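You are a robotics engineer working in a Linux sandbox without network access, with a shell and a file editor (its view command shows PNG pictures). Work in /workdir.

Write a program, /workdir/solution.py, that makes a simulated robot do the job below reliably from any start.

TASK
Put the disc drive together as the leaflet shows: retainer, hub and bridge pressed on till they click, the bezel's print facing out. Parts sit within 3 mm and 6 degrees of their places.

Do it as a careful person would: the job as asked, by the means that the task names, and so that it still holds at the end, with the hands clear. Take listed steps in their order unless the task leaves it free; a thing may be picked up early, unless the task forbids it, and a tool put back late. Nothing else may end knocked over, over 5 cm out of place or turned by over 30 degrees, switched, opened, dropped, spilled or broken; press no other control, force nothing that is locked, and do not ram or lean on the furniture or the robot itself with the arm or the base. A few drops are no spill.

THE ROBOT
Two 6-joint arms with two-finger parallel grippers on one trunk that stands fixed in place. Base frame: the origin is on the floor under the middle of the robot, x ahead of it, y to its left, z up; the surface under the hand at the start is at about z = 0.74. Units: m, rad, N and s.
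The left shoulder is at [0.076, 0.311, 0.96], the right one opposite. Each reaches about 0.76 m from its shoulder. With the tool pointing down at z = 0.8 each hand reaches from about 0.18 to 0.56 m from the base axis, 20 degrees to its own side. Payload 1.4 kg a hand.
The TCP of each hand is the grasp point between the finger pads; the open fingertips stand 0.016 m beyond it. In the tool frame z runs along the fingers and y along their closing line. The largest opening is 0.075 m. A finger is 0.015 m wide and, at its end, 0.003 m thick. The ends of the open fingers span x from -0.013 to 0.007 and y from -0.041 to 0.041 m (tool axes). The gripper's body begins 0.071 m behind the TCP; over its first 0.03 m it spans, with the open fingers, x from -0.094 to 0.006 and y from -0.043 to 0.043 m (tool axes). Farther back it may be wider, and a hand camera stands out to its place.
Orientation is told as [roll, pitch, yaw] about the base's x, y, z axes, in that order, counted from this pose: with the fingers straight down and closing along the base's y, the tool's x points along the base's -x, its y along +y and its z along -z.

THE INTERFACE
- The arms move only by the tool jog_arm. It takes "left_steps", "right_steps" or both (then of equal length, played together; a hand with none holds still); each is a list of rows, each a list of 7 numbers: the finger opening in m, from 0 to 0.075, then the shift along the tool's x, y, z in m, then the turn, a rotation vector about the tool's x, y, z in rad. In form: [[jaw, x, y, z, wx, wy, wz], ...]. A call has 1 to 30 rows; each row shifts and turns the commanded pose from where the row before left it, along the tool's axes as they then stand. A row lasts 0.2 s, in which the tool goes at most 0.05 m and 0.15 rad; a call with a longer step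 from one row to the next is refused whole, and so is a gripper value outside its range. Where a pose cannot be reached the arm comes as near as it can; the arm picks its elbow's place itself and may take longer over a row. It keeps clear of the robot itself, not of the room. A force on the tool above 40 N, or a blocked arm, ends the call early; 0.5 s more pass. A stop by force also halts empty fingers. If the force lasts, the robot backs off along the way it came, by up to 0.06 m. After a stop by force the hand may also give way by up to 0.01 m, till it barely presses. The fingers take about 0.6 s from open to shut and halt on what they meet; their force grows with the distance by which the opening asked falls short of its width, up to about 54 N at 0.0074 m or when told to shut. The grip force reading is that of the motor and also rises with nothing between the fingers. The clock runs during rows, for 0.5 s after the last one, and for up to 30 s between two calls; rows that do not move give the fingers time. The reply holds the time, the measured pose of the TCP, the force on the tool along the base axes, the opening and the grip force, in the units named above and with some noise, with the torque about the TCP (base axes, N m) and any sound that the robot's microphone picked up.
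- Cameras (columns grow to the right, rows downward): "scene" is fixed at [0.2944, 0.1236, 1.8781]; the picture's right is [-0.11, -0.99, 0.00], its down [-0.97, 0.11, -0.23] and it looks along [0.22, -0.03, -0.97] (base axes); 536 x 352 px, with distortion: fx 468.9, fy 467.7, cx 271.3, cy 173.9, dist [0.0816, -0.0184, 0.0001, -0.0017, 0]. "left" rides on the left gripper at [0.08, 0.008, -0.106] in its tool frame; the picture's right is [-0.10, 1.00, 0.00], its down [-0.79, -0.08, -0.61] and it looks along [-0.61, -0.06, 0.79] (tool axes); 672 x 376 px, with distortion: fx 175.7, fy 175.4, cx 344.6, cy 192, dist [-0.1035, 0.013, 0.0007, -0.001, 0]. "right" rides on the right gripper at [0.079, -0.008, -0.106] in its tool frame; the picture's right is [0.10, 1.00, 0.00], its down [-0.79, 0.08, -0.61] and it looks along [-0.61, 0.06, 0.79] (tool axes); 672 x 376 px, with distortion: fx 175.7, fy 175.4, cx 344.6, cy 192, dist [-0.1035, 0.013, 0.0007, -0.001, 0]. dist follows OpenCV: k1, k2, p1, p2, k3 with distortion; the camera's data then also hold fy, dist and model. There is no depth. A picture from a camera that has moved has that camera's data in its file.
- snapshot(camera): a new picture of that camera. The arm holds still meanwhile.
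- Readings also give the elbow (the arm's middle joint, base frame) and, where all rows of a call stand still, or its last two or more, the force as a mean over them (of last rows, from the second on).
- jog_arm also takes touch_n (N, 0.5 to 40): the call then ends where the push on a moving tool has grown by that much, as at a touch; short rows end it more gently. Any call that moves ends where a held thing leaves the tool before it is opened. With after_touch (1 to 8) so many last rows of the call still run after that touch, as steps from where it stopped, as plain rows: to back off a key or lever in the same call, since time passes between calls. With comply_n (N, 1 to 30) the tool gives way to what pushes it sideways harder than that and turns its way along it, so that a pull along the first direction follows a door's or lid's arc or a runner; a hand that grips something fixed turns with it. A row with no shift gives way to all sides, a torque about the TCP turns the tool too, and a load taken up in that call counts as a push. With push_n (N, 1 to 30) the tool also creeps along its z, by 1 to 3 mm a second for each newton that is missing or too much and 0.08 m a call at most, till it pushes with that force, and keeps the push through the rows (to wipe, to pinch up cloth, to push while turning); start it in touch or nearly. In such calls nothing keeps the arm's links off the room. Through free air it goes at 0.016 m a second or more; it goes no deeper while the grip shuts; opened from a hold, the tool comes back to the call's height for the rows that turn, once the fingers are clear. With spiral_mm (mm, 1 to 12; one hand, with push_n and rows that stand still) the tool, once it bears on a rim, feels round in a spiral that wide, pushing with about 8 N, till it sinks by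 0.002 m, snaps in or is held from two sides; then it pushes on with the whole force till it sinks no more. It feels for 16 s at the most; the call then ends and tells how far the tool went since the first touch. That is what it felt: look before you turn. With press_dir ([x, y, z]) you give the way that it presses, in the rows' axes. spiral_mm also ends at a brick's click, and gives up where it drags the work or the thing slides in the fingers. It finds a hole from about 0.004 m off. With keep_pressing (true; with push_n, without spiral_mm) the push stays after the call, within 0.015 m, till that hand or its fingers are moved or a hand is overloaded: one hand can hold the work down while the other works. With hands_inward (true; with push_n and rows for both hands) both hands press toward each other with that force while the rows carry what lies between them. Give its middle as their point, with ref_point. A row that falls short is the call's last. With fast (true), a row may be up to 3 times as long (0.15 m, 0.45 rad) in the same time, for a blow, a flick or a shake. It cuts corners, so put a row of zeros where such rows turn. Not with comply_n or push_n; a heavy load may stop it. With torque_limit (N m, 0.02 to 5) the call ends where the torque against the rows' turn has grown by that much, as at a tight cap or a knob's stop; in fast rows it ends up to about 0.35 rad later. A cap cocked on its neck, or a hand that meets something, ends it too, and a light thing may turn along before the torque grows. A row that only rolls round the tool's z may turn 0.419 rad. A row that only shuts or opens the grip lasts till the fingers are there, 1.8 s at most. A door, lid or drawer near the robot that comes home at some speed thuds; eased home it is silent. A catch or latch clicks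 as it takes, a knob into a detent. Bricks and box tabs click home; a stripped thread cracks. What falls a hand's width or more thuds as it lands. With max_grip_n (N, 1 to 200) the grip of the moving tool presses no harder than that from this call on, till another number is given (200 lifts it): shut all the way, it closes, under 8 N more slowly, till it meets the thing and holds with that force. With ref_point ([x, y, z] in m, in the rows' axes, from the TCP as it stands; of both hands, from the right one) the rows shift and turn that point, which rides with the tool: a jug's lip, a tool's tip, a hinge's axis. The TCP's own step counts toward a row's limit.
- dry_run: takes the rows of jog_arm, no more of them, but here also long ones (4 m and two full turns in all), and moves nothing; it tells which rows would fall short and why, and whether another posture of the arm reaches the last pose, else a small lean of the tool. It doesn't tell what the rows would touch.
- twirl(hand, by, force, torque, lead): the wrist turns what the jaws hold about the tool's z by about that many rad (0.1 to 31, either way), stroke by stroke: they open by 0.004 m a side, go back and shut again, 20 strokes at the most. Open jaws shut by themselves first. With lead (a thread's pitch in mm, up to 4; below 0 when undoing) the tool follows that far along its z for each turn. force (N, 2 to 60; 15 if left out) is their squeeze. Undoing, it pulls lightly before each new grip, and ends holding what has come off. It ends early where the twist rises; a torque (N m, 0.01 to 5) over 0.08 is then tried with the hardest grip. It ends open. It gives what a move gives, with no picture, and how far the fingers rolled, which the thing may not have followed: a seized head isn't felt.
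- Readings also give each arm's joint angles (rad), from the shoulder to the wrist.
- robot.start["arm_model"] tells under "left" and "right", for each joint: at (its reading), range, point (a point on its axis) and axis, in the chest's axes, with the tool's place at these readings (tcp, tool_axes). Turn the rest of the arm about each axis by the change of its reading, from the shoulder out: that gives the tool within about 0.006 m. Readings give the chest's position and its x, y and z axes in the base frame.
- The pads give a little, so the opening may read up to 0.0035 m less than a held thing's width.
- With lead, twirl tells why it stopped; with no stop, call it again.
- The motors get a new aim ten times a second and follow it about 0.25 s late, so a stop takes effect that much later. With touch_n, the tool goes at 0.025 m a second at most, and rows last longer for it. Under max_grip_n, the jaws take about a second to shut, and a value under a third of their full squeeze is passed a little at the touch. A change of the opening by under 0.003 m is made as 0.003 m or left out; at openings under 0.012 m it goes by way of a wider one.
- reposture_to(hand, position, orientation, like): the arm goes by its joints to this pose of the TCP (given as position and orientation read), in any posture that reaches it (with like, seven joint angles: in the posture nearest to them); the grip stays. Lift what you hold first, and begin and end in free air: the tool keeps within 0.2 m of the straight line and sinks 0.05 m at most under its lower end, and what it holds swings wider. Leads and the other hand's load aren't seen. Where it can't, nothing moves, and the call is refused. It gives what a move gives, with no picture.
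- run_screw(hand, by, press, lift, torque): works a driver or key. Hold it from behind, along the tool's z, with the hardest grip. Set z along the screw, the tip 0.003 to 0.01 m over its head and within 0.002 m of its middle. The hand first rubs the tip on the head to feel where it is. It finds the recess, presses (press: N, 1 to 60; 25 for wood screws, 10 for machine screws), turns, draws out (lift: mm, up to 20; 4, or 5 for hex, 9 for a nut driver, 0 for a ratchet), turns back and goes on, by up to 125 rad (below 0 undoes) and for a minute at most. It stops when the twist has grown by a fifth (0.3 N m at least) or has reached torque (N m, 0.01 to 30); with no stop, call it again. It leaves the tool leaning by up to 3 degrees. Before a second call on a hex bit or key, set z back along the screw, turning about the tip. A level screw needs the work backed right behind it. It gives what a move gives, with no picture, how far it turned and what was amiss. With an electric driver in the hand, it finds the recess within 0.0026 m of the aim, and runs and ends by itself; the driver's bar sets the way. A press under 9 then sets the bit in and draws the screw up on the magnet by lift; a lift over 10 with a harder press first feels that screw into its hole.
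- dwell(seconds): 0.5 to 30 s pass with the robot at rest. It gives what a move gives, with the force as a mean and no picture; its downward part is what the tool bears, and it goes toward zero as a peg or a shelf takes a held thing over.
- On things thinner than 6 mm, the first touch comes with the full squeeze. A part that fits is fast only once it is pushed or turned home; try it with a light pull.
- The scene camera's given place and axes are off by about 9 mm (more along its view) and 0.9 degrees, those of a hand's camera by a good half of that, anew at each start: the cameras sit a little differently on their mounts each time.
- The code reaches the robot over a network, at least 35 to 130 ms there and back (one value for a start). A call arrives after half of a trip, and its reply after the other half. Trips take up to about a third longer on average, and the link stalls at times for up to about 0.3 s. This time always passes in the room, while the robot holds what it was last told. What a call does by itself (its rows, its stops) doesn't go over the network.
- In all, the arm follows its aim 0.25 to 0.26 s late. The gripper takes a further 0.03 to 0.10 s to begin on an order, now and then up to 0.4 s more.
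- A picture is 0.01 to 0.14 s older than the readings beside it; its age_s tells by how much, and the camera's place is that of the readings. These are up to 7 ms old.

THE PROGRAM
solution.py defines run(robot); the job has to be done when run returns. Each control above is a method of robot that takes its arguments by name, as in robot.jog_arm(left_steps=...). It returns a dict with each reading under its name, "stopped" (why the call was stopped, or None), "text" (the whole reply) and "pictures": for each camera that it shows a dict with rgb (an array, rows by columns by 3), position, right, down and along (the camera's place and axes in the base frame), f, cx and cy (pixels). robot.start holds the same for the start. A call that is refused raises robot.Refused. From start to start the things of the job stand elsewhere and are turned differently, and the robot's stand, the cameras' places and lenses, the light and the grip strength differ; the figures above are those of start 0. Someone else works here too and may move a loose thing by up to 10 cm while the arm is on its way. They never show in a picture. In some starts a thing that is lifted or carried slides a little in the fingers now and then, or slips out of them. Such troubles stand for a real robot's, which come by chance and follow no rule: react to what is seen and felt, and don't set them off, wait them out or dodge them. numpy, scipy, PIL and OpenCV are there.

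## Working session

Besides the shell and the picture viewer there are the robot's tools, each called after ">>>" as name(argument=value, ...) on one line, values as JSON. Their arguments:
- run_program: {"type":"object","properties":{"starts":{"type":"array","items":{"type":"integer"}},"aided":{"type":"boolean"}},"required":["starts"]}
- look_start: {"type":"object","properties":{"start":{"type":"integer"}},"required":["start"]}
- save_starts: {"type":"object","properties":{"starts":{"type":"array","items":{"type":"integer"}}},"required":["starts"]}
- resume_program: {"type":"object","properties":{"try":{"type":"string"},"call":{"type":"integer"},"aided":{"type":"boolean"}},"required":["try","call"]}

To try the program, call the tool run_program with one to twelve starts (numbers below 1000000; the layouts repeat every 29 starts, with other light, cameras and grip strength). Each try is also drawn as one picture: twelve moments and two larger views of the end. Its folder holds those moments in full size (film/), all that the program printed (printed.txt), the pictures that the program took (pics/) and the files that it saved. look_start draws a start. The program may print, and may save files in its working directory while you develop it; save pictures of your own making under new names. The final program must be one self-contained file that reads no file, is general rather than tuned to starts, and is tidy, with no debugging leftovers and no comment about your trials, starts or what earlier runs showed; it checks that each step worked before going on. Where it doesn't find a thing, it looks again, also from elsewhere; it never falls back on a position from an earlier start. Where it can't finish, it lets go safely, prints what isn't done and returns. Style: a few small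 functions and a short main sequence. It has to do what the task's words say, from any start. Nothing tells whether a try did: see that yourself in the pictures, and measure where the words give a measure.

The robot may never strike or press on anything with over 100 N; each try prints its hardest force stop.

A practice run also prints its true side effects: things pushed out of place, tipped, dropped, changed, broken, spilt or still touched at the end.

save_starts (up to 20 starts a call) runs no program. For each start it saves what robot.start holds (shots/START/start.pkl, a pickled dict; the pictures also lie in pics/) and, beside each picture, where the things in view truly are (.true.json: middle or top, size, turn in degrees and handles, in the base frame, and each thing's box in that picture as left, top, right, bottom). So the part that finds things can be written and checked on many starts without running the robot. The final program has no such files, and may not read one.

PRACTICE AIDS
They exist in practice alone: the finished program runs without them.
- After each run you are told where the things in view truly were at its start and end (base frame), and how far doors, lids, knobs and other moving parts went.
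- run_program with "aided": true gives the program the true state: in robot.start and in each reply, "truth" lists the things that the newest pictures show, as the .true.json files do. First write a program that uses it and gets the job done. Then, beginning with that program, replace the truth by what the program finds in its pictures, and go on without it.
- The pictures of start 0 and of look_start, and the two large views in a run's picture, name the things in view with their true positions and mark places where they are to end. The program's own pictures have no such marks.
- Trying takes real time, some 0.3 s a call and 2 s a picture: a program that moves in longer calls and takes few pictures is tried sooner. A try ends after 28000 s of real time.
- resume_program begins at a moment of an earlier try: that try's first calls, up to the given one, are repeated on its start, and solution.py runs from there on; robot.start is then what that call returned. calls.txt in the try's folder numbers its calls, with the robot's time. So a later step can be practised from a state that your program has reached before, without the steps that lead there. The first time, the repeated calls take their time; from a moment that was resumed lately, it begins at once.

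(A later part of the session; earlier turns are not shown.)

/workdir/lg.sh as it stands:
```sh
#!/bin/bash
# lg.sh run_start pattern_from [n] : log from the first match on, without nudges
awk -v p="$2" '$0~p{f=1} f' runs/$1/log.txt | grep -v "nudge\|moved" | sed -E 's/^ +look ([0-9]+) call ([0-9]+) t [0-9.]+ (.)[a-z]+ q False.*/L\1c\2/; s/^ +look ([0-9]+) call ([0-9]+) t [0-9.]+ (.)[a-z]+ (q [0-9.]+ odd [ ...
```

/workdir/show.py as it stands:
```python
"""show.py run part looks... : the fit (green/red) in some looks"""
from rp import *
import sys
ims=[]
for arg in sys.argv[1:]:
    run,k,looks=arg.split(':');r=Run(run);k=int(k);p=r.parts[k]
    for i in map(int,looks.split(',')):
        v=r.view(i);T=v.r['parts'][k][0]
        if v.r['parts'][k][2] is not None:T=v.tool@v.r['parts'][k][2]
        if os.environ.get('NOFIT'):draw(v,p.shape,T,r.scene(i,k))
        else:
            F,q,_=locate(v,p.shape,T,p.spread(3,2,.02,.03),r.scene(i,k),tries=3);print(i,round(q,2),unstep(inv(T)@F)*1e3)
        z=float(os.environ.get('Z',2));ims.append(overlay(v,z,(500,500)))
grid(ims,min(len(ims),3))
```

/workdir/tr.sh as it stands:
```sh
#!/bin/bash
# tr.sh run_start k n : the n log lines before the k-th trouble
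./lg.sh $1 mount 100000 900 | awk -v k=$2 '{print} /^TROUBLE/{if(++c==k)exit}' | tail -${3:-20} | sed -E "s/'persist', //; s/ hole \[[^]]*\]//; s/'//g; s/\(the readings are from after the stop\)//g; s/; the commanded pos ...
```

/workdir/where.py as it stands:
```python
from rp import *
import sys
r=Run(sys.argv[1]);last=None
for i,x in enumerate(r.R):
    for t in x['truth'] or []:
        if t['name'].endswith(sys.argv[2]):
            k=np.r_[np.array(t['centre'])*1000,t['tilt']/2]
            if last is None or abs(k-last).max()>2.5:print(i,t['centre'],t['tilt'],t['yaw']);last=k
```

>>> run_program(starts=[292,293,300,305,306,309,311,318,296,310,315,307], aided=true)

```text
start 292: the program ran to its end; ended at 965 s after 1029 calls; force stops 0; side effects: none; picture: runs/024_start292/film.png
truly, at the start (base frame, m): drive frame middle [0.562, -0.084, 0.768], turned -100.0 degrees; orange damper middle [0.442, 0.207, 0.747], turned -128.0 degrees; orange damper middle [0.527, 0.109, 0.747], turned 110.0 degrees; blue damper middle [0.385, 0.147, 0.745], turned 126.0 degrees; blue damper middle [0.265, 0.116, 0.745], turned 84.0 degrees; white gear middle [0.271, -0.347, 0.747], turned -174.0 degrees; yellow gear middle [0.479, -0.234, 0.748], turned -83.0 degrees; grey gear middle [0.663, -0.334, 0.748], turned 121.0 degrees; laser deck middle [0.633, 0.173, 0.752], turned 95.0 degrees; white disc clamp middle [0.637, -0.227, 0.75], turned 11.0 degrees; front bezel middle [0.572, -0.281, 0.755], turned -89.0 degrees; red gear retainer middle [0.543, 0.069, 0.747], turned -49.0 degrees; black spindle hub middle [0.385, -0.031, 0.746], turned -111.0 degrees; clamp bridge middle [0.345, -0.274, 0.744], turned -94.0 degrees; white caddy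 middle [0.36, 0.395, 0.756], turned -90.0 degrees; small red valve middle [0.454, -0.431, 0.784], turned -82.0 degrees
truly, at the end (base frame, m): drive frame middle [0.342, -0.005, 0.768], turned -90.0 degrees; orange damper middle [0.332, -0.045, 0.75], turned 166.0 degrees; white gear middle [0.286, 0.031, 0.752], turned -56.0 degrees; yellow gear middle [0.286, 0.005, 0.757], turned -8.0 degrees; grey gear middle [0.286, -0.025, 0.762], turned -176.0 degrees; laser deck middle [0.376, -0.005, 0.767], turned -90.0 degrees; white disc clamp middle [0.347, -0.005, 0.797], turned 56.0 degrees; front bezel middle [0.245, -0.006, 0.758], turned -90.0 degrees; red gear retainer middle [0.286, -0.025, 0.775], turned 26.0 degrees; black spindle hub middle [0.347, -0.005, 0.778], turned -107.0 degrees; clamp bridge middle [0.348, -0.005, 0.792], turned -90.0 degrees; small red valve middle [0.454, -0.431, 0.784], turned -82.0 degrees; white caddy middle [0.36, 0.395, 0.756], turned -90.0 degrees; white cartridge fuse middle [0.454, -0.495, 0.757], turned 90.0 degrees; small red valve middle [0.518, -0.431, 0.784], turned -102.0 degrees; blue can capacitor middle [0.518, -0.495, 0.79], turned -72.0 degrees
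deck: stopped in row 5 (left hand): the held thing left the tool; the commanded pose is now the measured one

start 293: the program ran to its end; ended at 1084 s after 1118 calls; force stops 0; side effects: none; picture: runs/024_start293/film.png
truly, at the start (base frame, m): drive frame middle [0.659, -0.004, 0.768], turned -179.0 degrees; orange damper middle [0.405, 0.145, 0.745], turned -143.0 degrees; orange damper middle [0.469, 0.174, 0.747], turned -36.0 degrees; blue damper middle [0.48, -0.032, 0.747], turned -56.0 degrees; blue damper middle [0.512, 0.211, 0.747], turned 39.0 degrees; white gear middle [0.402, 0.049, 0.747], turned -47.0 degrees; yellow gear middle [0.685, -0.309, 0.748], turned -55.0 degrees; grey gear middle [0.546, -0.212, 0.748], turned -17.0 degrees; laser deck middle [0.509, 0.07, 0.752], turned -89.0 degrees; white disc clamp middle [0.368, -0.231, 0.748], turned -96.0 degrees; front bezel middle [0.658, -0.183, 0.755], turned 39.0 degrees; red gear retainer middle [0.515, -0.036, 0.747], turned -167.0 degrees; black spindle hub middle [0.361, 0.249, 0.746], turned -13.0 degrees; clamp bridge middle [0.386, -0.153, 0.745], turned -1.0 degrees; small red valve middle [0.504, -0.381, 0.784], turned -82.0 degrees; small red valve middle [0.568, -0.381, 0.784], turned -102.0 degrees
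truly, at the end (base frame, m): drive frame middle [0.336, 0.0, 0.767], turned -91.0 degrees; orange damper middle [0.326, -0.04, 0.749], turned -170.0 degrees; white gear middle [0.281, 0.037, 0.752], turned -82.0 degrees; yellow gear middle [0.28, 0.011, 0.757], turned -13.0 degrees; grey gear middle [0.28, -0.018, 0.762], turned -60.0 degrees; laser deck middle [0.371, 0.0, 0.766], turned -91.0 degrees; white disc clamp middle [0.343, 0.0, 0.796], turned -67.0 degrees; front bezel middle [0.239, 0.002, 0.758], turned -91.0 degrees; red gear retainer middle [0.28, -0.018, 0.775], turned -33.0 degrees; clamp bridge middle [0.342, 0.0, 0.791], turned 90.0 degrees; white caddy middle [0.41, 0.445, 0.756], turned -90.0 degrees; small red valve middle [0.504, -0.381, 0.784], turned -82.0 degrees; white cartridge fuse middle [0.504, -0.445, 0.757], turned 90.0 degrees; blue can capacitor middle [0.568, -0.445, 0.79], turned -72.0 degrees; small red valve middle [0.568, -0.381, 0.784], turned -102.0 degrees; red lens brush middle [0.565, 0.605, 0.79], turned 90.0 degrees
orange damper: the orange damper is not where it was

start 300: the program ran to its end; ended at 1101 s after 1233 calls; force stops 0; side effects: none; picture: runs/024_start300/film.png
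truly, at the start (base frame, m): drive frame middle [0.547, 0.053, 0.768], turned -96.0 degrees; orange damper middle [0.428, 0.324, 0.747], turned -64.0 degrees; orange damper middle [0.643, 0.195, 0.747], turned -61.0 degrees; blue damper middle [0.357, 0.157, 0.745], turned -160.0 degrees; blue damper middle [0.681, 0.176, 0.747], turned 122.0 degrees; white gear middle [0.425, -0.071, 0.748], turned -168.0 degrees; yellow gear middle [0.392, -0.268, 0.748], turned 84.0 degrees; grey gear middle [0.361, -0.069, 0.747], turned -150.0 degrees; laser deck middle [0.293, 0.067, 0.751], turned -179.0 degrees; white disc clamp middle [0.495, -0.111, 0.75], turned 115.0 degrees; front bezel middle [0.667, -0.122, 0.755], turned -98.0 degrees; red gear retainer middle [0.317, -0.138, 0.745], turned -118.0 degrees; black spindle hub middle [0.531, 0.219, 0.748], turned -137.0 degrees; clamp bridge middle [0.594, -0.2, 0.745], turned -85.0 degrees; small red valve middle [0.454, -0.331, 0.784], turned -82.0 degrees; blue can capacitor middle [0.518, -0.395, 0.79], turned -72.0 degrees
truly, at the end (base frame, m): drive frame middle [0.337, 0.006, 0.768], turned -89.0 degrees; orange damper middle [0.328, -0.035, 0.75], turned -104.0 degrees; white gear middle [0.281, 0.041, 0.752], turned -82.0 degrees; yellow gear middle [0.281, 0.014, 0.757], turned 75.0 degrees; grey gear middle [0.282, -0.014, 0.762], turned -101.0 degrees; laser deck middle [0.372, 0.007, 0.767], turned -89.0 degrees; white disc clamp middle [0.343, 0.005, 0.797], turned -125.0 degrees; front bezel middle [0.24, 0.004, 0.758], turned -89.0 degrees; red gear retainer middle [0.282, -0.014, 0.775], turned -73.0 degrees; black spindle hub middle [0.343, 0.006, 0.778], turned -48.0 degrees; clamp bridge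 middle [0.343, 0.006, 0.792], turned -89.0 degrees; white caddy middle [0.36, 0.495, 0.756], turned -90.0 degrees; small red valve middle [0.454, -0.331, 0.784], turned -82.0 degrees; blue can capacitor middle [0.518, -0.395, 0.79], turned -72.0 degrees; small red valve middle [0.518, -0.331, 0.784], turned -102.0 degrees; big brown valve middle [0.582, -0.395, 0.803], turned -99.0 degrees
orange damper: the orange damper is not where it was

start 305: the program ran to its end; ended at 1154 s after 1273 calls; force stops 0; side effects: none; picture: runs/024_start305/film.png
truly, at the start (base frame, m): drive frame middle [0.548, 0.14, 0.768], turned -90.0 degrees; orange damper middle [0.269, 0.316, 0.745], turned -170.0 degrees; orange damper middle [0.404, 0.225, 0.747], turned -68.0 degrees; blue damper middle [0.478, 0.254, 0.747], turned -162.0 degrees; blue damper middle [0.392, 0.025, 0.745], turned 140.0 degrees; white gear middle [0.416, -0.031, 0.748], turned 158.0 degrees; yellow gear middle [0.306, -0.084, 0.747], turned -118.0 degrees; grey gear middle [0.346, 0.249, 0.747], turned -56.0 degrees; laser deck middle [0.573, 0.346, 0.752], turned 164.0 degrees; white disc clamp middle [0.604, -0.165, 0.749], turned 77.0 degrees; front bezel middle [0.643, -0.031, 0.755], turned -102.0 degrees; red gear retainer middle [0.395, -0.091, 0.746], turned -176.0 degrees; black spindle hub middle [0.339, 0.117, 0.746], turned -169.0 degrees; clamp bridge middle [0.521, -0.048, 0.745], turned 50.0 degrees; small red valve middle [0.454, -0.231, 0.784], turned -82.0 degrees; small red valve middle [0.518, -0.231, 0.784], turned -102.0 degrees
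truly, at the end (base frame, m): drive frame middle [0.334, 0.0, 0.768], turned -91.0 degrees; orange damper middle [0.323, -0.04, 0.75], turned -153.0 degrees; white gear middle [0.279, 0.037, 0.752], turned 87.0 degrees; yellow gear middle [0.278, 0.011, 0.757], turned 134.0 degrees; grey gear middle [0.278, -0.018, 0.762], turned -105.0 degrees; laser deck middle [0.368, 0.0, 0.767], turned -91.0 degrees; white disc clamp middle [0.34, 0.001, 0.797], turned 151.0 degrees; front bezel middle [0.237, 0.002, 0.758], turned -91.0 degrees; red gear retainer middle [0.278, -0.018, 0.775], turned -151.0 degrees; black spindle hub middle [0.339, 0.001, 0.778], turned 130.0 degrees; clamp bridge middle [0.34, 0.0, 0.792], turned 89.0 degrees; white caddy middle [0.36, 0.595, 0.756], turned -90.0 degrees; small red valve middle [0.454, -0.231, 0.784], turned -82.0 degrees; blue can capacitor middle [0.518, -0.295, 0.79], turned -72.0 degrees; amplifier chassis middle [0.55, -0.525, 0.806], turned -90.0 degrees; small red valve middle [0.518, -0.231, 0.784], turned -102.0 degrees

start 306: the program ran to its end; ended at 1233 s after 1248 calls; force stops 0; side effects: none; picture: runs/024_start306/film.png
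truly, at the start (base frame, m): drive frame middle [0.553, 0.088, 0.768], turned -86.0 degrees; orange damper middle [0.412, 0.0, 0.747], turned 95.0 degrees; orange damper middle [0.433, 0.347, 0.747], turned 141.0 degrees; blue damper middle [0.289, 0.277, 0.745], turned -69.0 degrees; blue damper middle [0.696, 0.291, 0.747], turned 120.0 degrees; white gear middle [0.369, 0.043, 0.747], turned 73.0 degrees; yellow gear middle [0.5, -0.158, 0.748], turned 54.0 degrees; grey gear middle [0.297, -0.195, 0.747], turned -78.0 degrees; laser deck middle [0.603, 0.255, 0.752], turned 170.0 degrees; white disc clamp middle [0.459, -0.066, 0.75], turned -165.0 degrees; front bezel middle [0.664, -0.102, 0.755], turned -115.0 degrees; red gear retainer middle [0.389, 0.134, 0.745], turned 19.0 degrees; black spindle hub middle [0.47, 0.254, 0.748], turned 137.0 degrees; clamp bridge middle [0.588, -0.128, 0.745], turned -85.0 degrees; small red valve middle [0.454, -0.281, 0.784], turned -82.0 degrees; blue can capacitor middle [0.518, -0.345, 0.79], turned -72.0 degrees
truly, at the end (base frame, m): drive frame middle [0.334, 0.006, 0.768], turned -91.0 degrees; orange damper middle [0.324, -0.034, 0.75], turned 163.0 degrees; orange damper middle [0.325, 0.046, 0.75], turned 58.0 degrees; blue damper middle [0.415, 0.045, 0.751], turned 163.0 degrees; white gear middle [0.279, 0.043, 0.752], turned 33.0 degrees; yellow gear middle [0.279, 0.017, 0.757], turned 118.0 degrees; grey gear middle [0.278, -0.012, 0.762], turned -34.0 degrees; laser deck middle [0.369, 0.006, 0.767], turned -91.0 degrees; white disc clamp middle [0.34, 0.005, 0.797], turned -135.0 degrees; front bezel middle [0.237, 0.009, 0.758], turned -91.0 degrees; red gear retainer middle [0.278, -0.012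, 0.775], turned -41.0 degrees; black spindle hub middle [0.34, 0.007, 0.778], turned 136.0 degrees; clamp bridge middle [0.34, 0.006, 0.792], turned -91.0 degrees; white caddy middle [0.36, 0.545, 0.756], turned -90.0 degrees; small red valve middle [0.454, -0.281, 0.784], turned -82.0 degrees; blue can capacitor middle [0.518, -0.345, 0.79], turned -72.0 degrees
blue damper: the blue damper does not go home

start 309: the program ran to its end; ended at 1313 s after 1321 calls; force stops 0; side effects: none; picture: runs/024_start309/film.png
truly, at the start (base frame, m): drive frame middle [0.555, 0.106, 0.768], turned -95.0 degrees; orange damper middle [0.464, 0.363, 0.747], turned 128.0 degrees; orange damper middle [0.33, 0.089, 0.745], turned 125.0 degrees; blue damper middle [0.328, 0.244, 0.745], turned -77.0 degrees; blue damper middle [0.583, 0.387, 0.747], turned 71.0 degrees; white gear middle [0.34, -0.031, 0.747], turned -76.0 degrees; yellow gear middle [0.358, -0.164, 0.747], turned -24.0 degrees; grey gear middle [0.431, -0.045, 0.748], turned 119.0 degrees; laser deck middle [0.553, 0.273, 0.752], turned -176.0 degrees; white disc clamp middle [0.297, -0.167, 0.748], turned 83.0 degrees; front bezel middle [0.655, -0.109, 0.755], turned -93.0 degrees; black spindle hub middle [0.368, 0.326, 0.746], turned 42.0 degrees; clamp bridge middle [0.6, -0.15, 0.745], turned -85.0 degrees; small red valve middle [0.454, -0.281, 0.784], turned -82.0 degrees; blue can capacitor middle [0.518, -0.345, 0.79], turned -72.0 degrees; small red valve middle [0.518, -0.281, 0.784], turned -102.0 degrees
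truly, at the end (base frame, m): drive frame middle [0.335, 0.003, 0.768], turned -90.0 degrees; orange damper middle [0.325, -0.037, 0.75], turned 82.0 degrees; white gear middle [0.279, 0.039, 0.752], turned -104.0 degrees; yellow gear middle [0.279, 0.013, 0.757], turned 24.0 degrees; grey gear middle [0.279, -0.016, 0.762], turned 150.0 degrees; laser deck middle [0.369, 0.004, 0.767], turned -90.0 degrees; white disc clamp middle [0.34, 0.002, 0.797], turned 98.0 degrees; front bezel middle [0.238, 0.004, 0.758], turned -90.0 degrees; red gear retainer middle [0.279, -0.016, 0.775], turned 140.0 degrees; clamp bridge middle [0.34, 0.003, 0.792], turned -90.0 degrees; white caddy middle [0.36, 0.545, 0.756], turned -90.0 degrees; small red valve middle [0.454, -0.281, 0.784], turned -82.0 degrees; blue can capacitor middle [0.518, -0.345, 0.79], turned -72.0 degrees; small red valve middle [0.518, -0.281, 0.784], turned -102.0 degrees; big brown valve middle [0.582, -0.345, 0.803], turned -99.0 degrees; amplifier chassis middle [0.55, -0.575, 0.806], turned -90.0 degrees
deck: the deck is not where it was

start 311: the program ran to its end; ended at 1162 s after 1169 calls; force stops 0; side effects: none; picture: runs/024_start311/film.png
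truly, at the start (base frame, m): drive frame middle [0.559, 0.014, 0.768], turned -89.0 degrees; orange damper middle [0.447, 0.143, 0.747], turned 169.0 degrees; orange damper middle [0.374, 0.02, 0.745], turned 62.0 degrees; blue damper middle [0.405, 0.07, 0.747], turned -8.0 degrees; blue damper middle [0.438, 0.247, 0.747], turned 177.0 degrees; white gear middle [0.418, -0.141, 0.748], turned -120.0 degrees; yellow gear middle [0.598, -0.239, 0.748], turned -174.0 degrees; grey gear middle [0.332, -0.169, 0.747], turned -32.0 degrees; laser deck middle [0.578, 0.265, 0.752], turned 39.0 degrees; white disc clamp middle [0.394, 0.117, 0.749], turned -163.0 degrees; front bezel middle [0.66, -0.21, 0.755], turned -91.0 degrees; red gear retainer middle [0.318, 0.056, 0.745], turned -140.0 degrees; black spindle hub middle [0.587, 0.136, 0.748], turned 170.0 degrees; clamp bridge middle [0.504, -0.197, 0.745], turned 107.0 degrees; small red valve middle [0.454, -0.331, 0.784], turned -82.0 degrees; blue can capacitor middle [0.518, -0.395, 0.79], turned -72.0 degrees
truly, at the end (base frame, m): drive frame middle [0.337, 0.003, 0.768], turned -90.0 degrees; orange damper middle [0.327, 0.043, 0.75], turned 106.0 degrees; orange damper middle [0.327, -0.037, 0.75], turned 133.0 degrees; white gear middle [0.281, 0.039, 0.752], turned -61.0 degrees; yellow gear middle [0.281, 0.013, 0.757], turned -143.0 degrees; grey gear middle [0.281, -0.016, 0.762], turned 12.0 degrees; laser deck middle [0.371, 0.004, 0.767], turned -90.0 degrees; white disc clamp middle [0.343, 0.004, 0.797], turned 77.0 degrees; front bezel middle [0.24, 0.003, 0.758], turned -89.0 degrees; red gear retainer middle [0.281, -0.016, 0.775], turned -139.0 degrees; clamp bridge middle [0.343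, 0.003, 0.792], turned -90.0 degrees; white caddy middle [0.36, 0.495, 0.756], turned -90.0 degrees; small red valve middle [0.454, -0.331, 0.784], turned -82.0 degrees; blue can capacitor middle [0.518, -0.395, 0.79], turned -72.0 degrees; blue can capacitor middle [0.582, -0.331, 0.79], turned -84.0 degrees; amplifier chassis middle [0.55, -0.625, 0.806], turned -90.0 degrees

start 318: the program ran to its end; ended at 1091 s after 1108 calls; force stops 0; side effects: none; picture: runs/024_start318/film.png
truly, at the start (base frame, m): drive frame middle [0.562, -0.021, 0.768], turned -95.0 degrees; orange damper middle [0.591, 0.294, 0.747], turned 84.0 degrees; orange damper middle [0.323, 0.178, 0.745], turned 15.0 degrees; blue damper middle [0.39, 0.117, 0.745], turned 179.0 degrees; blue damper middle [0.52, 0.226, 0.747], turned 59.0 degrees; white gear middle [0.482, 0.123, 0.748], turned -96.0 degrees; yellow gear middle [0.291, -0.162, 0.747], turned 178.0 degrees; grey gear middle [0.296, 0.005, 0.747], turned 116.0 degrees; laser deck middle [0.632, 0.145, 0.752], turned 100.0 degrees; white disc clamp middle [0.353, -0.141, 0.748], turned 137.0 degrees; front bezel middle [0.525, -0.157, 0.755], turned 175.0 degrees; red gear retainer middle [0.528, 0.142, 0.747], turned 88.0 degrees; black spindle hub middle [0.53, 0.274, 0.748], turned -80.0 degrees; clamp bridge middle [0.482, -0.26, 0.745], turned -27.0 degrees; white caddy middle [0.36, 0.445, 0.756], turned -90.0 degrees; small red valve middle [0.454, -0.381, 0.784], turned -82.0 degrees
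truly, at the end (base frame, m): drive frame middle [0.338, 0.001, 0.768], turned -89.0 degrees; orange damper middle [0.329, -0.039, 0.75], turned 32.0 degrees; white gear middle [0.281, 0.036, 0.752], turned -96.0 degrees; yellow gear middle [0.282, 0.01, 0.757], turned -137.0 degrees; grey gear middle [0.283, -0.019, 0.762], turned 105.0 degrees; laser deck middle [0.373, 0.003, 0.767], turned -89.0 degrees; white disc clamp middle [0.343, 0.001, 0.797], turned 167.0 degrees; front bezel middle [0.241, -0.001, 0.758], turned -88.0 degrees; red gear retainer middle [0.283, -0.019, 0.775], turned 164.0 degrees; black spindle hub middle [0.344, 0.002, 0.778], turned -157.0 degrees; clamp bridge middle [0.344, 0.001, 0.792], turned 92.0 degrees; small red valve middle [0.454, -0.381, 0.784], turned -82.0 degrees; white caddy middle [0.36, 0.445, 0.756], turned -90.0 degrees; blue can capacitor middle [0.518, -0.445, 0.79], turned -72.0 degrees; small red valve middle [0.518, -0.381, 0.784], turned -102.0 degrees; big brown valve middle [0.582, -0.445, 0.803], turned -99.0 degrees
hub: the hub is not where it was

start 296: the program ran to its end; ended at 1471 s after 1290 calls; force stops 0; side effects: none; picture: runs/024_start296/film.png
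truly, at the start (base frame, m): drive frame middle [0.553, 0.097, 0.768], turned -90.0 degrees; orange damper middle [0.592, 0.206, 0.747], turned -148.0 degrees; orange damper middle [0.376, 0.129, 0.745], turned 127.0 degrees; blue damper middle [0.381, 0.231, 0.745], turned -175.0 degrees; blue damper middle [0.465, 0.302, 0.747], turned 80.0 degrees; white gear middle [0.41, 0.006, 0.747], turned -96.0 degrees; yellow gear middle [0.389, -0.195, 0.747], turned 5.0 degrees; grey gear middle [0.525, 0.228, 0.748], turned -90.0 degrees; laser deck middle [0.681, 0.307, 0.752], turned 26.0 degrees; white disc clamp middle [0.341, -0.128, 0.748], turned 174.0 degrees; front bezel middle [0.719, -0.089, 0.755], turned -79.0 degrees; red gear retainer middle [0.586, -0.206, 0.747], turned -112.0 degrees; black spindle hub middle [0.486, -0.039, 0.748], turned 28.0 degrees; clamp bridge middle [0.6, -0.109, 0.745], turned -25.0 degrees; small red valve middle [0.504, -0.281, 0.784], turned -82.0 degrees; white caddy middle [0.41, 0.545, 0.756], turned -90.0 degrees
truly, at the end (base frame, m): drive frame middle [0.339, 0.005, 0.767], turned -89.0 degrees; orange damper middle [0.33, -0.035, 0.749], turned 31.0 degrees; white gear middle [0.283, 0.04, 0.752], turned -71.0 degrees; yellow gear middle [0.284, 0.014, 0.757], turned 67.0 degrees; grey gear middle [0.284, -0.015, 0.762], turned -45.0 degrees; laser deck middle [0.374, 0.006, 0.766], turned -90.0 degrees; white disc clamp middle [0.345, 0.004, 0.796], turned -140.0 degrees; front bezel middle [0.739, -0.085, 0.746], turned -80.0 degrees; red gear retainer middle [0.284, -0.015, 0.775], turned -37.0 degrees; clamp bridge middle [0.345, 0.005, 0.791], turned -89.0 degrees; white caddy middle [0.41, 0.545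, 0.756], turned -90.0 degrees; small red valve middle [0.504, -0.281, 0.784], turned -82.0 degrees; blue can capacitor middle [0.568, -0.345, 0.79], turned -72.0 degrees; small red valve middle [0.568, -0.281, 0.784], turned -102.0 degrees; big brown valve middle [0.632, -0.345, 0.803], turned -99.0 degrees; amplifier chassis middle [0.6, -0.575, 0.806], turned -90.0 degrees
blue damper: the hub is not where it was
bezel: the fingers missed the bezel
bezel: the bezel is not to be seen
bezel: the hand does not settle
bezel: the bezel is not to be seen
bezel: the bezel is not to be seen
Not done: bezel

start 310: the program ran to its end; ended at 1053 s after 1062 calls; force stops 0; side effects: none; picture: runs/024_start310/film.png
truly, at the start (base frame, m): drive frame middle [0.611, -0.095, 0.768], turned -90.0 degrees; orange damper middle [0.545, 0.044, 0.747], turned -63.0 degrees; orange damper middle [0.396, -0.14, 0.745], turned 4.0 degrees; blue damper middle [0.536, 0.116, 0.747], turned -11.0 degrees; blue damper middle [0.417, -0.054, 0.745], turned -54.0 degrees; white gear middle [0.579, -0.288, 0.748], turned -126.0 degrees; yellow gear middle [0.451, -0.169, 0.748], turned -69.0 degrees; grey gear middle [0.526, -0.373, 0.748], turned -176.0 degrees; laser deck middle [0.65, 0.112, 0.752], turned 2.0 degrees; white disc clamp middle [0.555, -0.217, 0.75], turned -7.0 degrees; front bezel middle [0.749, -0.334, 0.755], turned -72.0 degrees; black spindle hub middle [0.462, 0.168, 0.748], turned 176.0 degrees; clamp bridge middle [0.365, -0.338, 0.744], turned -6.0 degrees; small red valve middle [0.504, -0.481, 0.784], turned -82.0 degrees; white caddy middle [0.41, 0.345, 0.756], turned -90.0 degrees; blue can capacitor middle [0.568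, -0.545, 0.79], turned -72.0 degrees
truly, at the end (base frame, m): drive frame middle [0.336, -0.006, 0.767], turned -89.0 degrees; orange damper middle [0.326, -0.047, 0.749], turned 50.0 degrees; white gear middle [0.279, 0.028, 0.752], turned 54.0 degrees; yellow gear middle [0.28, 0.003, 0.757], turned -37.0 degrees; grey gear middle [0.28, -0.026, 0.762], turned -116.0 degrees; laser deck middle [0.37, -0.006, 0.766], turned -89.0 degrees; white disc clamp middle [0.342, -0.007, 0.796], turned 38.0 degrees; front bezel middle [0.239, -0.007, 0.758], turned -89.0 degrees; red gear retainer middle [0.28, -0.026, 0.775], turned 81.0 degrees; black spindle hub middle [0.341, -0.006, 0.777], turned 128.0 degrees; clamp bridge middle [0.342, -0.006, 0.791], turned 91.0 degrees; white caddy middle [0.41, 0.345, 0.756], turned -90.0 degrees; small red valve middle [0.504, -0.481, 0.784], turned -82.0 degrees; small red valve middle [0.568, -0.481, 0.784], turned -102.0 degrees; red lens brush middle [0.565, 0.505, 0.79], turned 90.0 degrees; blue can capacitor middle [0.568, -0.545, 0.79], turned -72.0 degrees

start 315: the program ran to its end; ended at 1274 s after 1276 calls; force stops 0; side effects: none; picture: runs/024_start315/film.png
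truly, at the start (base frame, m): drive frame middle [0.613, -0.003, 0.768], turned -89.0 degrees; orange damper middle [0.454, 0.119, 0.747], turned 80.0 degrees; orange damper middle [0.732, 0.281, 0.747], turned 153.0 degrees; blue damper middle [0.44, 0.158, 0.745], turned -171.0 degrees; blue damper middle [0.368, 0.147, 0.745], turned 72.0 degrees; white gear middle [0.513, -0.285, 0.748], turned 67.0 degrees; yellow gear middle [0.395, -0.173, 0.747], turned -143.0 degrees; grey gear middle [0.342, -0.286, 0.747], turned -105.0 degrees; laser deck middle [0.602, 0.2, 0.752], turned 176.0 degrees; white disc clamp middle [0.525, -0.156, 0.75], turned -20.0 degrees; front bezel middle [0.734, -0.205, 0.755], turned -89.0 degrees; red gear retainer middle [0.477, -0.026, 0.747], turned -27.0 degrees; black spindle hub middle [0.431, 0.011, 0.746], turned -31.0 degrees; clamp bridge middle [0.648, -0.177, 0.745], turned -87.0 degrees; small red valve middle [0.504, -0.381, 0.784], turned -82.0 degrees; blue can capacitor middle [0.568, -0.445, 0.79], turned -72.0 degrees
truly, at the end (base frame, m): drive frame middle [0.337, 0.002, 0.767], turned -89.0 degrees; orange damper middle [0.327, -0.038, 0.749], turned 31.0 degrees; blue damper middle [0.416, 0.043, 0.749], turned -151.0 degrees; white gear middle [0.281, 0.037, 0.752], turned 127.0 degrees; yellow gear middle [0.281, 0.011, 0.757], turned -85.0 degrees; grey gear middle [0.282, -0.018, 0.762], turned -8.0 degrees; laser deck middle [0.371, 0.002, 0.766], turned -89.0 degrees; white disc clamp middle [0.343, 0.001, 0.796], turned 116.0 degrees; front bezel middle [0.24, 0.0, 0.758], turned -89.0 degrees; red gear retainer middle [0.281, -0.018, 0.775], turned 46.0 degrees; black spindle hub middle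 [0.342, 0.002, 0.777], turned -43.0 degrees; clamp bridge middle [0.343, 0.002, 0.791], turned -89.0 degrees; white caddy middle [0.41, 0.445, 0.756], turned -90.0 degrees; small red valve middle [0.504, -0.381, 0.784], turned -82.0 degrees; blue can capacitor middle [0.568, -0.445, 0.79], turned -72.0 degrees; small red valve middle [0.568, -0.381, 0.784], turned -102.0 degrees
blue damper: stopped in row 7 (left hand): the held thing left the tool; the commanded pose is now the measured one
bridge: stopped in row 9 (right hand): the held thing left the tool; the commanded pose is now the measured one

start 307: the program ran to its end; ended at 940 s after 956 calls; force stops 0; side effects: none; picture: runs/024_start307/film.png
truly, at the start (base frame, m): drive frame middle [0.556, -0.037, 0.768], turned -97.0 degrees; orange damper middle [0.389, -0.167, 0.745], turned -77.0 degrees; orange damper middle [0.452, 0.118, 0.747], turned 3.0 degrees; blue damper middle [0.451, 0.191, 0.747], turned 35.0 degrees; blue damper middle [0.351, 0.071, 0.745], turned 104.0 degrees; white gear middle [0.298, -0.332, 0.747], turned -92.0 degrees; yellow gear middle [0.446, -0.206, 0.748], turned 6.0 degrees; grey gear middle [0.431, -0.284, 0.748], turned 1.0 degrees; laser deck middle [0.58, 0.145, 0.752], turned 88.0 degrees; white disc clamp middle [0.45, -0.354, 0.75], turned -157.0 degrees; front bezel middle [0.738, -0.346, 0.755], turned 22.0 degrees; red gear retainer middle [0.646, -0.156, 0.747], turned -132.0 degrees; black spindle hub middle [0.391, -0.043, 0.747], turned 77.0 degrees; clamp bridge middle [0.584, -0.277, 0.745], turned -113.0 degrees; small red valve middle [0.454, -0.431, 0.784], turned -82.0 degrees; small red valve middle [0.518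, -0.431, 0.784], turned -102.0 degrees
truly, at the end (base frame, m): drive frame middle [0.334, -0.004, 0.768], turned -89.0 degrees; orange damper middle [0.325, -0.045, 0.75], turned -12.0 degrees; white gear middle [0.277, 0.03, 0.752], turned 0.0 degrees; yellow gear middle [0.278, 0.004, 0.757], turned 71.0 degrees; grey gear middle [0.278, -0.025, 0.762], turned 77.0 degrees; laser deck middle [0.368, -0.004, 0.767], turned -89.0 degrees; white disc clamp middle [0.339, -0.005, 0.797], turned -156.0 degrees; front bezel middle [0.237, -0.008, 0.758], turned -88.0 degrees; red gear retainer middle [0.278, -0.025, 0.775], turned -41.0 degrees; black spindle hub middle [0.339, -0.004, 0.778], turned 18.0 degrees; clamp bridge middle [0.34, -0.004, 0.792], turned 92.0 degrees; small red valve middle [0.454, -0.431, 0.784], turned -82.0 degrees; white caddy middle [0.36, 0.395, 0.756], turned -90.0 degrees; small red valve middle [0.518, -0.431, 0.784], turned -102.0 degrees; blue can capacitor middle [0.518, -0.495, 0.79], turned -72.0 degrees; blue can capacitor middle [0.582, -0.431, 0.79], turned -84.0 degrees
```

```bash
cd /workdir; ls runs/024_start296; ./tr.sh 024_start296 2 32 190; python3 where.py 024_start296 bezel
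```

```text
calls.txt
film
film.png
log.txt
pics
plays.pkl
printed.txt
rec.pkl
solution.py
 SUNK 0 6.874 [-0.9 0.1 1.1 -7.8 15.8 1.3]
L271c1042 q 0.647 odd 1 hold 0.488 [ 0.2 0.0 0. -0. -0. 0. ] err [-0.6 -0.7 -0.4] true-seat [ 1. -0. 1.5] tilt 1
 press 3 [-1.2 -0.7 6.7] [ 0.1 0.1 -0.8 0. -0. 0. ] 0
L272c1047 q 0.639 odd 1 hold 0.521 [ 0.2 0.1 0. 0. -0. 0. ] err [-0.6 -0.7 -0.5] true-seat [ 1. -0. 1.5] tilt 1
 HOME 0 1.514
L273c1048 q 0.644 odd 0 hold 0.515 [ 0.2 0.0 0. -0. -0. 0. ] err [-0.6 -0.6 -0.5] true-seat [ 1. -0. 1.5] tilt 1
L274c1053 q 0.631 odd 1DONE clamp 0.631 0.723 [ -0.1 0.1 0.3 -2.4 -15.6 -0. ] err [-1. -0. -1.5] true-seat [ 1. -0. 1.5] tilt 0
STEP bezel 0
SHIFT bezel right (0, 0, 0) tilt 0.801 lean 0.8 cost 3.921 0.355 elbow 0.891 [ 0.7 -0.0]
L275c1056 spot bezel 0.427 [0.8 0.6 1.8 8.6 0.2 2.3] z 0.0 tilt 0
L276c1059 spot bezel 0.489 [-0.9 -0.4 0.4 16.2 -0.5 -5.3] z 0.2 tilt 0
 line_up 0 height -6.552 off [ -3.3 -1.7 -8.3 2.7 11.6 -11.4]
L277c1062 spot bezel 0.554 [-1.0 -0.4 1.6 12.4 -4.0 -2.5] z -0.295 tilt 0
 line_up 1 height 1.178 off [-1.4 0.0 -1.4 1.6 8.7 -0.5]
L278c1065 spot bezel 0.4 [ 0.3 -1.5 1.8 24.5 -3.8 3.8] z -0.062 tilt 0
 line_up 0 height 20.585 off [ 10.5 3.1 17.1 4.6 -35.0 7.0]
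L279c1068 spot bezel 0.371 [-1.3 -1.9 1.6 14.8 10.2 24.1] z 0.857 tilt 0
 line_up 1 height 11.324 off [ 0. -0.9 -0.5 -33.7 -11.2 24.0]
L280c1071 spot bezel 0.447 [ -2.0 -0.3 0.4 30.7 -2.4 -19.0] z 1.083 tilt 0
 line_up 2 height 12.734 off [ 1.5 0.5 1.8 25. 0.2 -20.6]
L281c1074 spot bezel 0.419 [ 0.1 -0.2 1.4 24.4 -2.2 -4.0] z 0.598 tilt 0
 line_up 3 height 7.237 off [-1.5 0.6 -1.1 8.1 10.1 -1.8]
L282c1077 spot bezel 0.483 [-0.7 0.3 1.6 24.9 -2.8 -2.6] z 1.166 tilt 0
 line_up 4 height 7.551 off [-1.0 -0.4 -1.3 -0.0 7.2 -2.7]
 sink 13.551 short 5.362 [ 0. 12. 2. -4. 2. 0.]
 touched 1.4 z 3.0 r 0.679 [1.9 1.1 1.3]
L283c1080 spot bezel 0.419 [ 0.8 0.3 -1.4 33.1 1.4 10.3] z 3.073 tilt 0
L284c1083 spot bezel 0.433 [ 2.4 1.0 -1.5 33.3 4.2 2.3] z 2.644 tilt 0
 around [ 1.8 0.7 -0.8]
 sink 17.934 short 17.025 [ 0. 4. -2. -5. 0. 0.]
 gripped 0.0 10 at [ 1.8 0. 16.5] [ 0.2 -0.6 -10.9]
TROUBLE the fingers missed the bezel [mount, shift, take]
0 [0.719, -0.089, 0.755] 0 -79.0
285 [0.739, -0.085, 0.746] 90 -80.0
```

```bash
cd /workdir && ./tr.sh 024_start306 1 22 190; echo; ./tr.sh 024_start315 1 5 190; ./tr.sh 024_start315 2 5 190; ./tr.sh 024_start292 1 5 190;  python3 where.py 024_start315 bridge | head -5; python3 where.py 024_start292 deck | head -7
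```

```text
 line_up 0 height -6.304 off [-4.1 1.0 -6.3 -6.7 7.3 -1.5]
L69c286 q 0.687 odd 1 hold 0.078 [-0.2 0.0 -0. 0. -0. 0. ] err [-1.6 2.9 1.9] true-seat [ 2. 1. 21.5] tilt 0
 line_up 1 height -0.713 off [-3.9 0.6 -6.2 -7.7 7.5 -3.7]
L70c289 q 0.692 odd 2 hold 0.0 [-0.2 0.0 -0. 0. -0. -0. ] err [-1.4 2.3 1.7] true-seat [ 2. -1. 20.5] tilt 1
 line_up 2 height 5.276 off [ 0.6 -0.8 0.8 15.8 -18.5 1.7]
L71c292 q 0.675 odd 4 hold 0.082 [-0.1 0.0 -0. 0. -0. 0. ] err [-2. 1.9 1.5] true-seat [ 2. -0. 21.5] tilt 1
 line_up 3 height 4.902 off [-0.2 -1.4 -0.1 -6.2 2.2 -4.1]
L72c295 q 0.676 odd 1 hold 0.0 [-0.3 0.0 -0. 0. -0. 0. ] err [-1.8 1.6 1.7] true-seat [ 4. 2. 21.5] tilt 2
 line_up 4 height 5.094 off [-1.8 0.8 -0.2 2.9 7.8 -2.1]
L73c298 q 0.691 odd 0 hold 0.082 [-0.2 0.1 -0. 0. -0. -0. ] err [-1.8 1.7 1.5] true-seat [ 3. -0. 21.5] tilt 1
 line_up 5 height 5.1 off [ 0.2 -0.2 0.0 -1.3 -0.7 1.7 ]
 sink 12.1 short 1.695 [ 2. 26. 0. -9. 9. 0.]
L74c301 q 0.711 odd 2 hold 0.092 [ 0.6 -0.2 -0. -0. -0. -0. ] err [-0.7 1.1 1.5] true-seat [ 0. -0. 11.5] tilt 1
 SUNK 2 4.985 [ -1.3 -0.0 13.0 -3.3 -2.3 -10.6]
L75c302 q 0.706 odd 0 hold 0.084 [ 0.4 -0.3 -0. 0. -0. -0. ] err [-0.8 1.3 1.5] true-seat [ 0. -0. 11.5] tilt 1
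L76c305 q 0.7 odd 0 hold 0.053 [-0.2 0.2 0. 0. 0. -0. ] err [-0.6 2.2 1.9] true-seat [ 0. -0. 2.5] tilt 1
L77c308 q 0.689 odd 1 hold 0.048 [-0.2 0.2 0. -0. 0. -0. ] err [-0.8 2.1 1.8] true-seat [ 0. -0. 2.5] tilt 1
 press 3 [ 2.5 -2.1 6.8] [-0.1 0.7 -0.9 -0.8 2.0 1.9] 0
L78c315 q 0.708 odd 3 hold 0.056 [-0.2 0.2 0. 0. -0. -0. ] err [-0.6 2.1 1.9] true-seat [ 0. -0. 2.5] tilt 1
 HOME 0 4.824
L79c316 q 0.703 odd 2 hold 0.046 [-0.4 0.1 0. -0. -0. -0. ] err [-0.8 2.2 1.8] true-seat [ 0. -0. 2.5] tilt 1
TROUBLE the blue damper does not go home [mount, seat_part, push_home]

L42c169 spot blue damper 0.3 [-1.3 0.4 1.0 0.5 0.5 -0. ] z -0.351 tilt 0
 around [1.5 0.4 0.1]
 gripped 13.6 14 at [ 0.0 -0. 15.6] [ 0.8 -1.2 0.7]
 !! 203.6 stopped in row 7 (left hand): the held thing left the tool [stopped in row 7 (left hand): the held thing left the tool]
TROUBLE stopped in row 7 (left hand): the held thing left the tool [mount, seat_part, go_over, travel, follow, play]
 around [-2.7 0.7 3.1]
 gripped 62.7 65 at [ 3.2 43. 18.0] [ 0.7 -0.8 1.3]
 PUT 0.479 [ 0.3 -0.1]
 !! 981.5 stopped in row 9 (right hand): the held thing left the tool [stopped in row 9 (right hand): the held thing left the tool]
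TROUBLE stopped in row 9 (right hand): the held thing left the tool [mount, shift, put_down, go_over, travel, follow, play]
 gripped 22.9 24 at [29.2 -7.5 -2.5] [1.5 1.2 2.6]
 PUT 1.473 [0.4 0.1]
L191c688 hold 0.355 [ 0.7 2.2 -0.5 1.8 -6.7 -3.7] err [1.7 2.6 0.4] true-seat [-165.2 92.1 56. ] tilt 1
 !! 630.4 stopped in row 5 (left hand): the held thing left the tool [stopped in row 5 (left hand): the held thing left the tool]
TROUBLE stopped in row 5 (left hand): the held thing left the tool [mount, shift, put_down, glide, follow, play]
0 [0.648, -0.177, 0.745] 0 -87.0
280 [0.466, -0.201, 0.745] 0 -81.0
297 [0.345, 0.006, 0.829] 1 -88.0
298 [0.345, 0.003, 0.804] 1 -89.0
303 [0.344, 0.002, 0.794] 2 -89.0
0 [0.633, 0.173, 0.752] 0 95.0
191 [0.472, 0.161, 0.822] 1 85.0
192 [0.467, 0.162, 0.752] 0 86.0
208 [0.374, -0.002, 0.828] 1 -90.0
209 [0.376, -0.003, 0.78] 0 -91.0
210 [0.38, -0.007, 0.779] 1 -91.0
214 [0.376, -0.002, 0.769] 1 -91.0
```

```bash
cd /workdir && Z=3 python3 show.py 024_start296:13:276,278,282,283,284 024_start306:2:72; grep -n "" runs/024_start296/calls.txt | sed -n '1082,1094p' | cut -c1-150
```

```text
276 0.48 [-1.96 -1.23  2.09 43.21 17.51 10.23]
278 0.4 [-0.41 -2.47  3.3  67.61  8.79 21.15]
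282 0.43 [-1.17 -0.15  2.81 64.66  6.56 11.24]
283 0.39 [ 0.23 -0.25 -0.18 76.11 13.47 26.08]
284 0.39 [ 2.16  0.75 -0.61 68.55 12.99 12.82]
72 0.52 [-1.04 -2.05 -0.57  6.67  5.57 -0.  ]
1082:1082 1133.1 s jog_arm
1083:1083 1133.2 s snapshot
1084:1084 1133.6 s dry_run
1085:1085 1135.2 s jog_arm
1086:1086 1135.4 s dry_run
1087:1087 1138.6 s jog_arm
1088:1088 1138.8 s dry_run
1089:1089 1140.0 s jog_arm
1090:1090 1140.2 s dry_run
1091:1091 1142.8 s jog_arm
1092:1092 1143.0 s dry_run
1093:1093 1145.8 s jog_arm
1094:1094 1146.0 s dry_run
```

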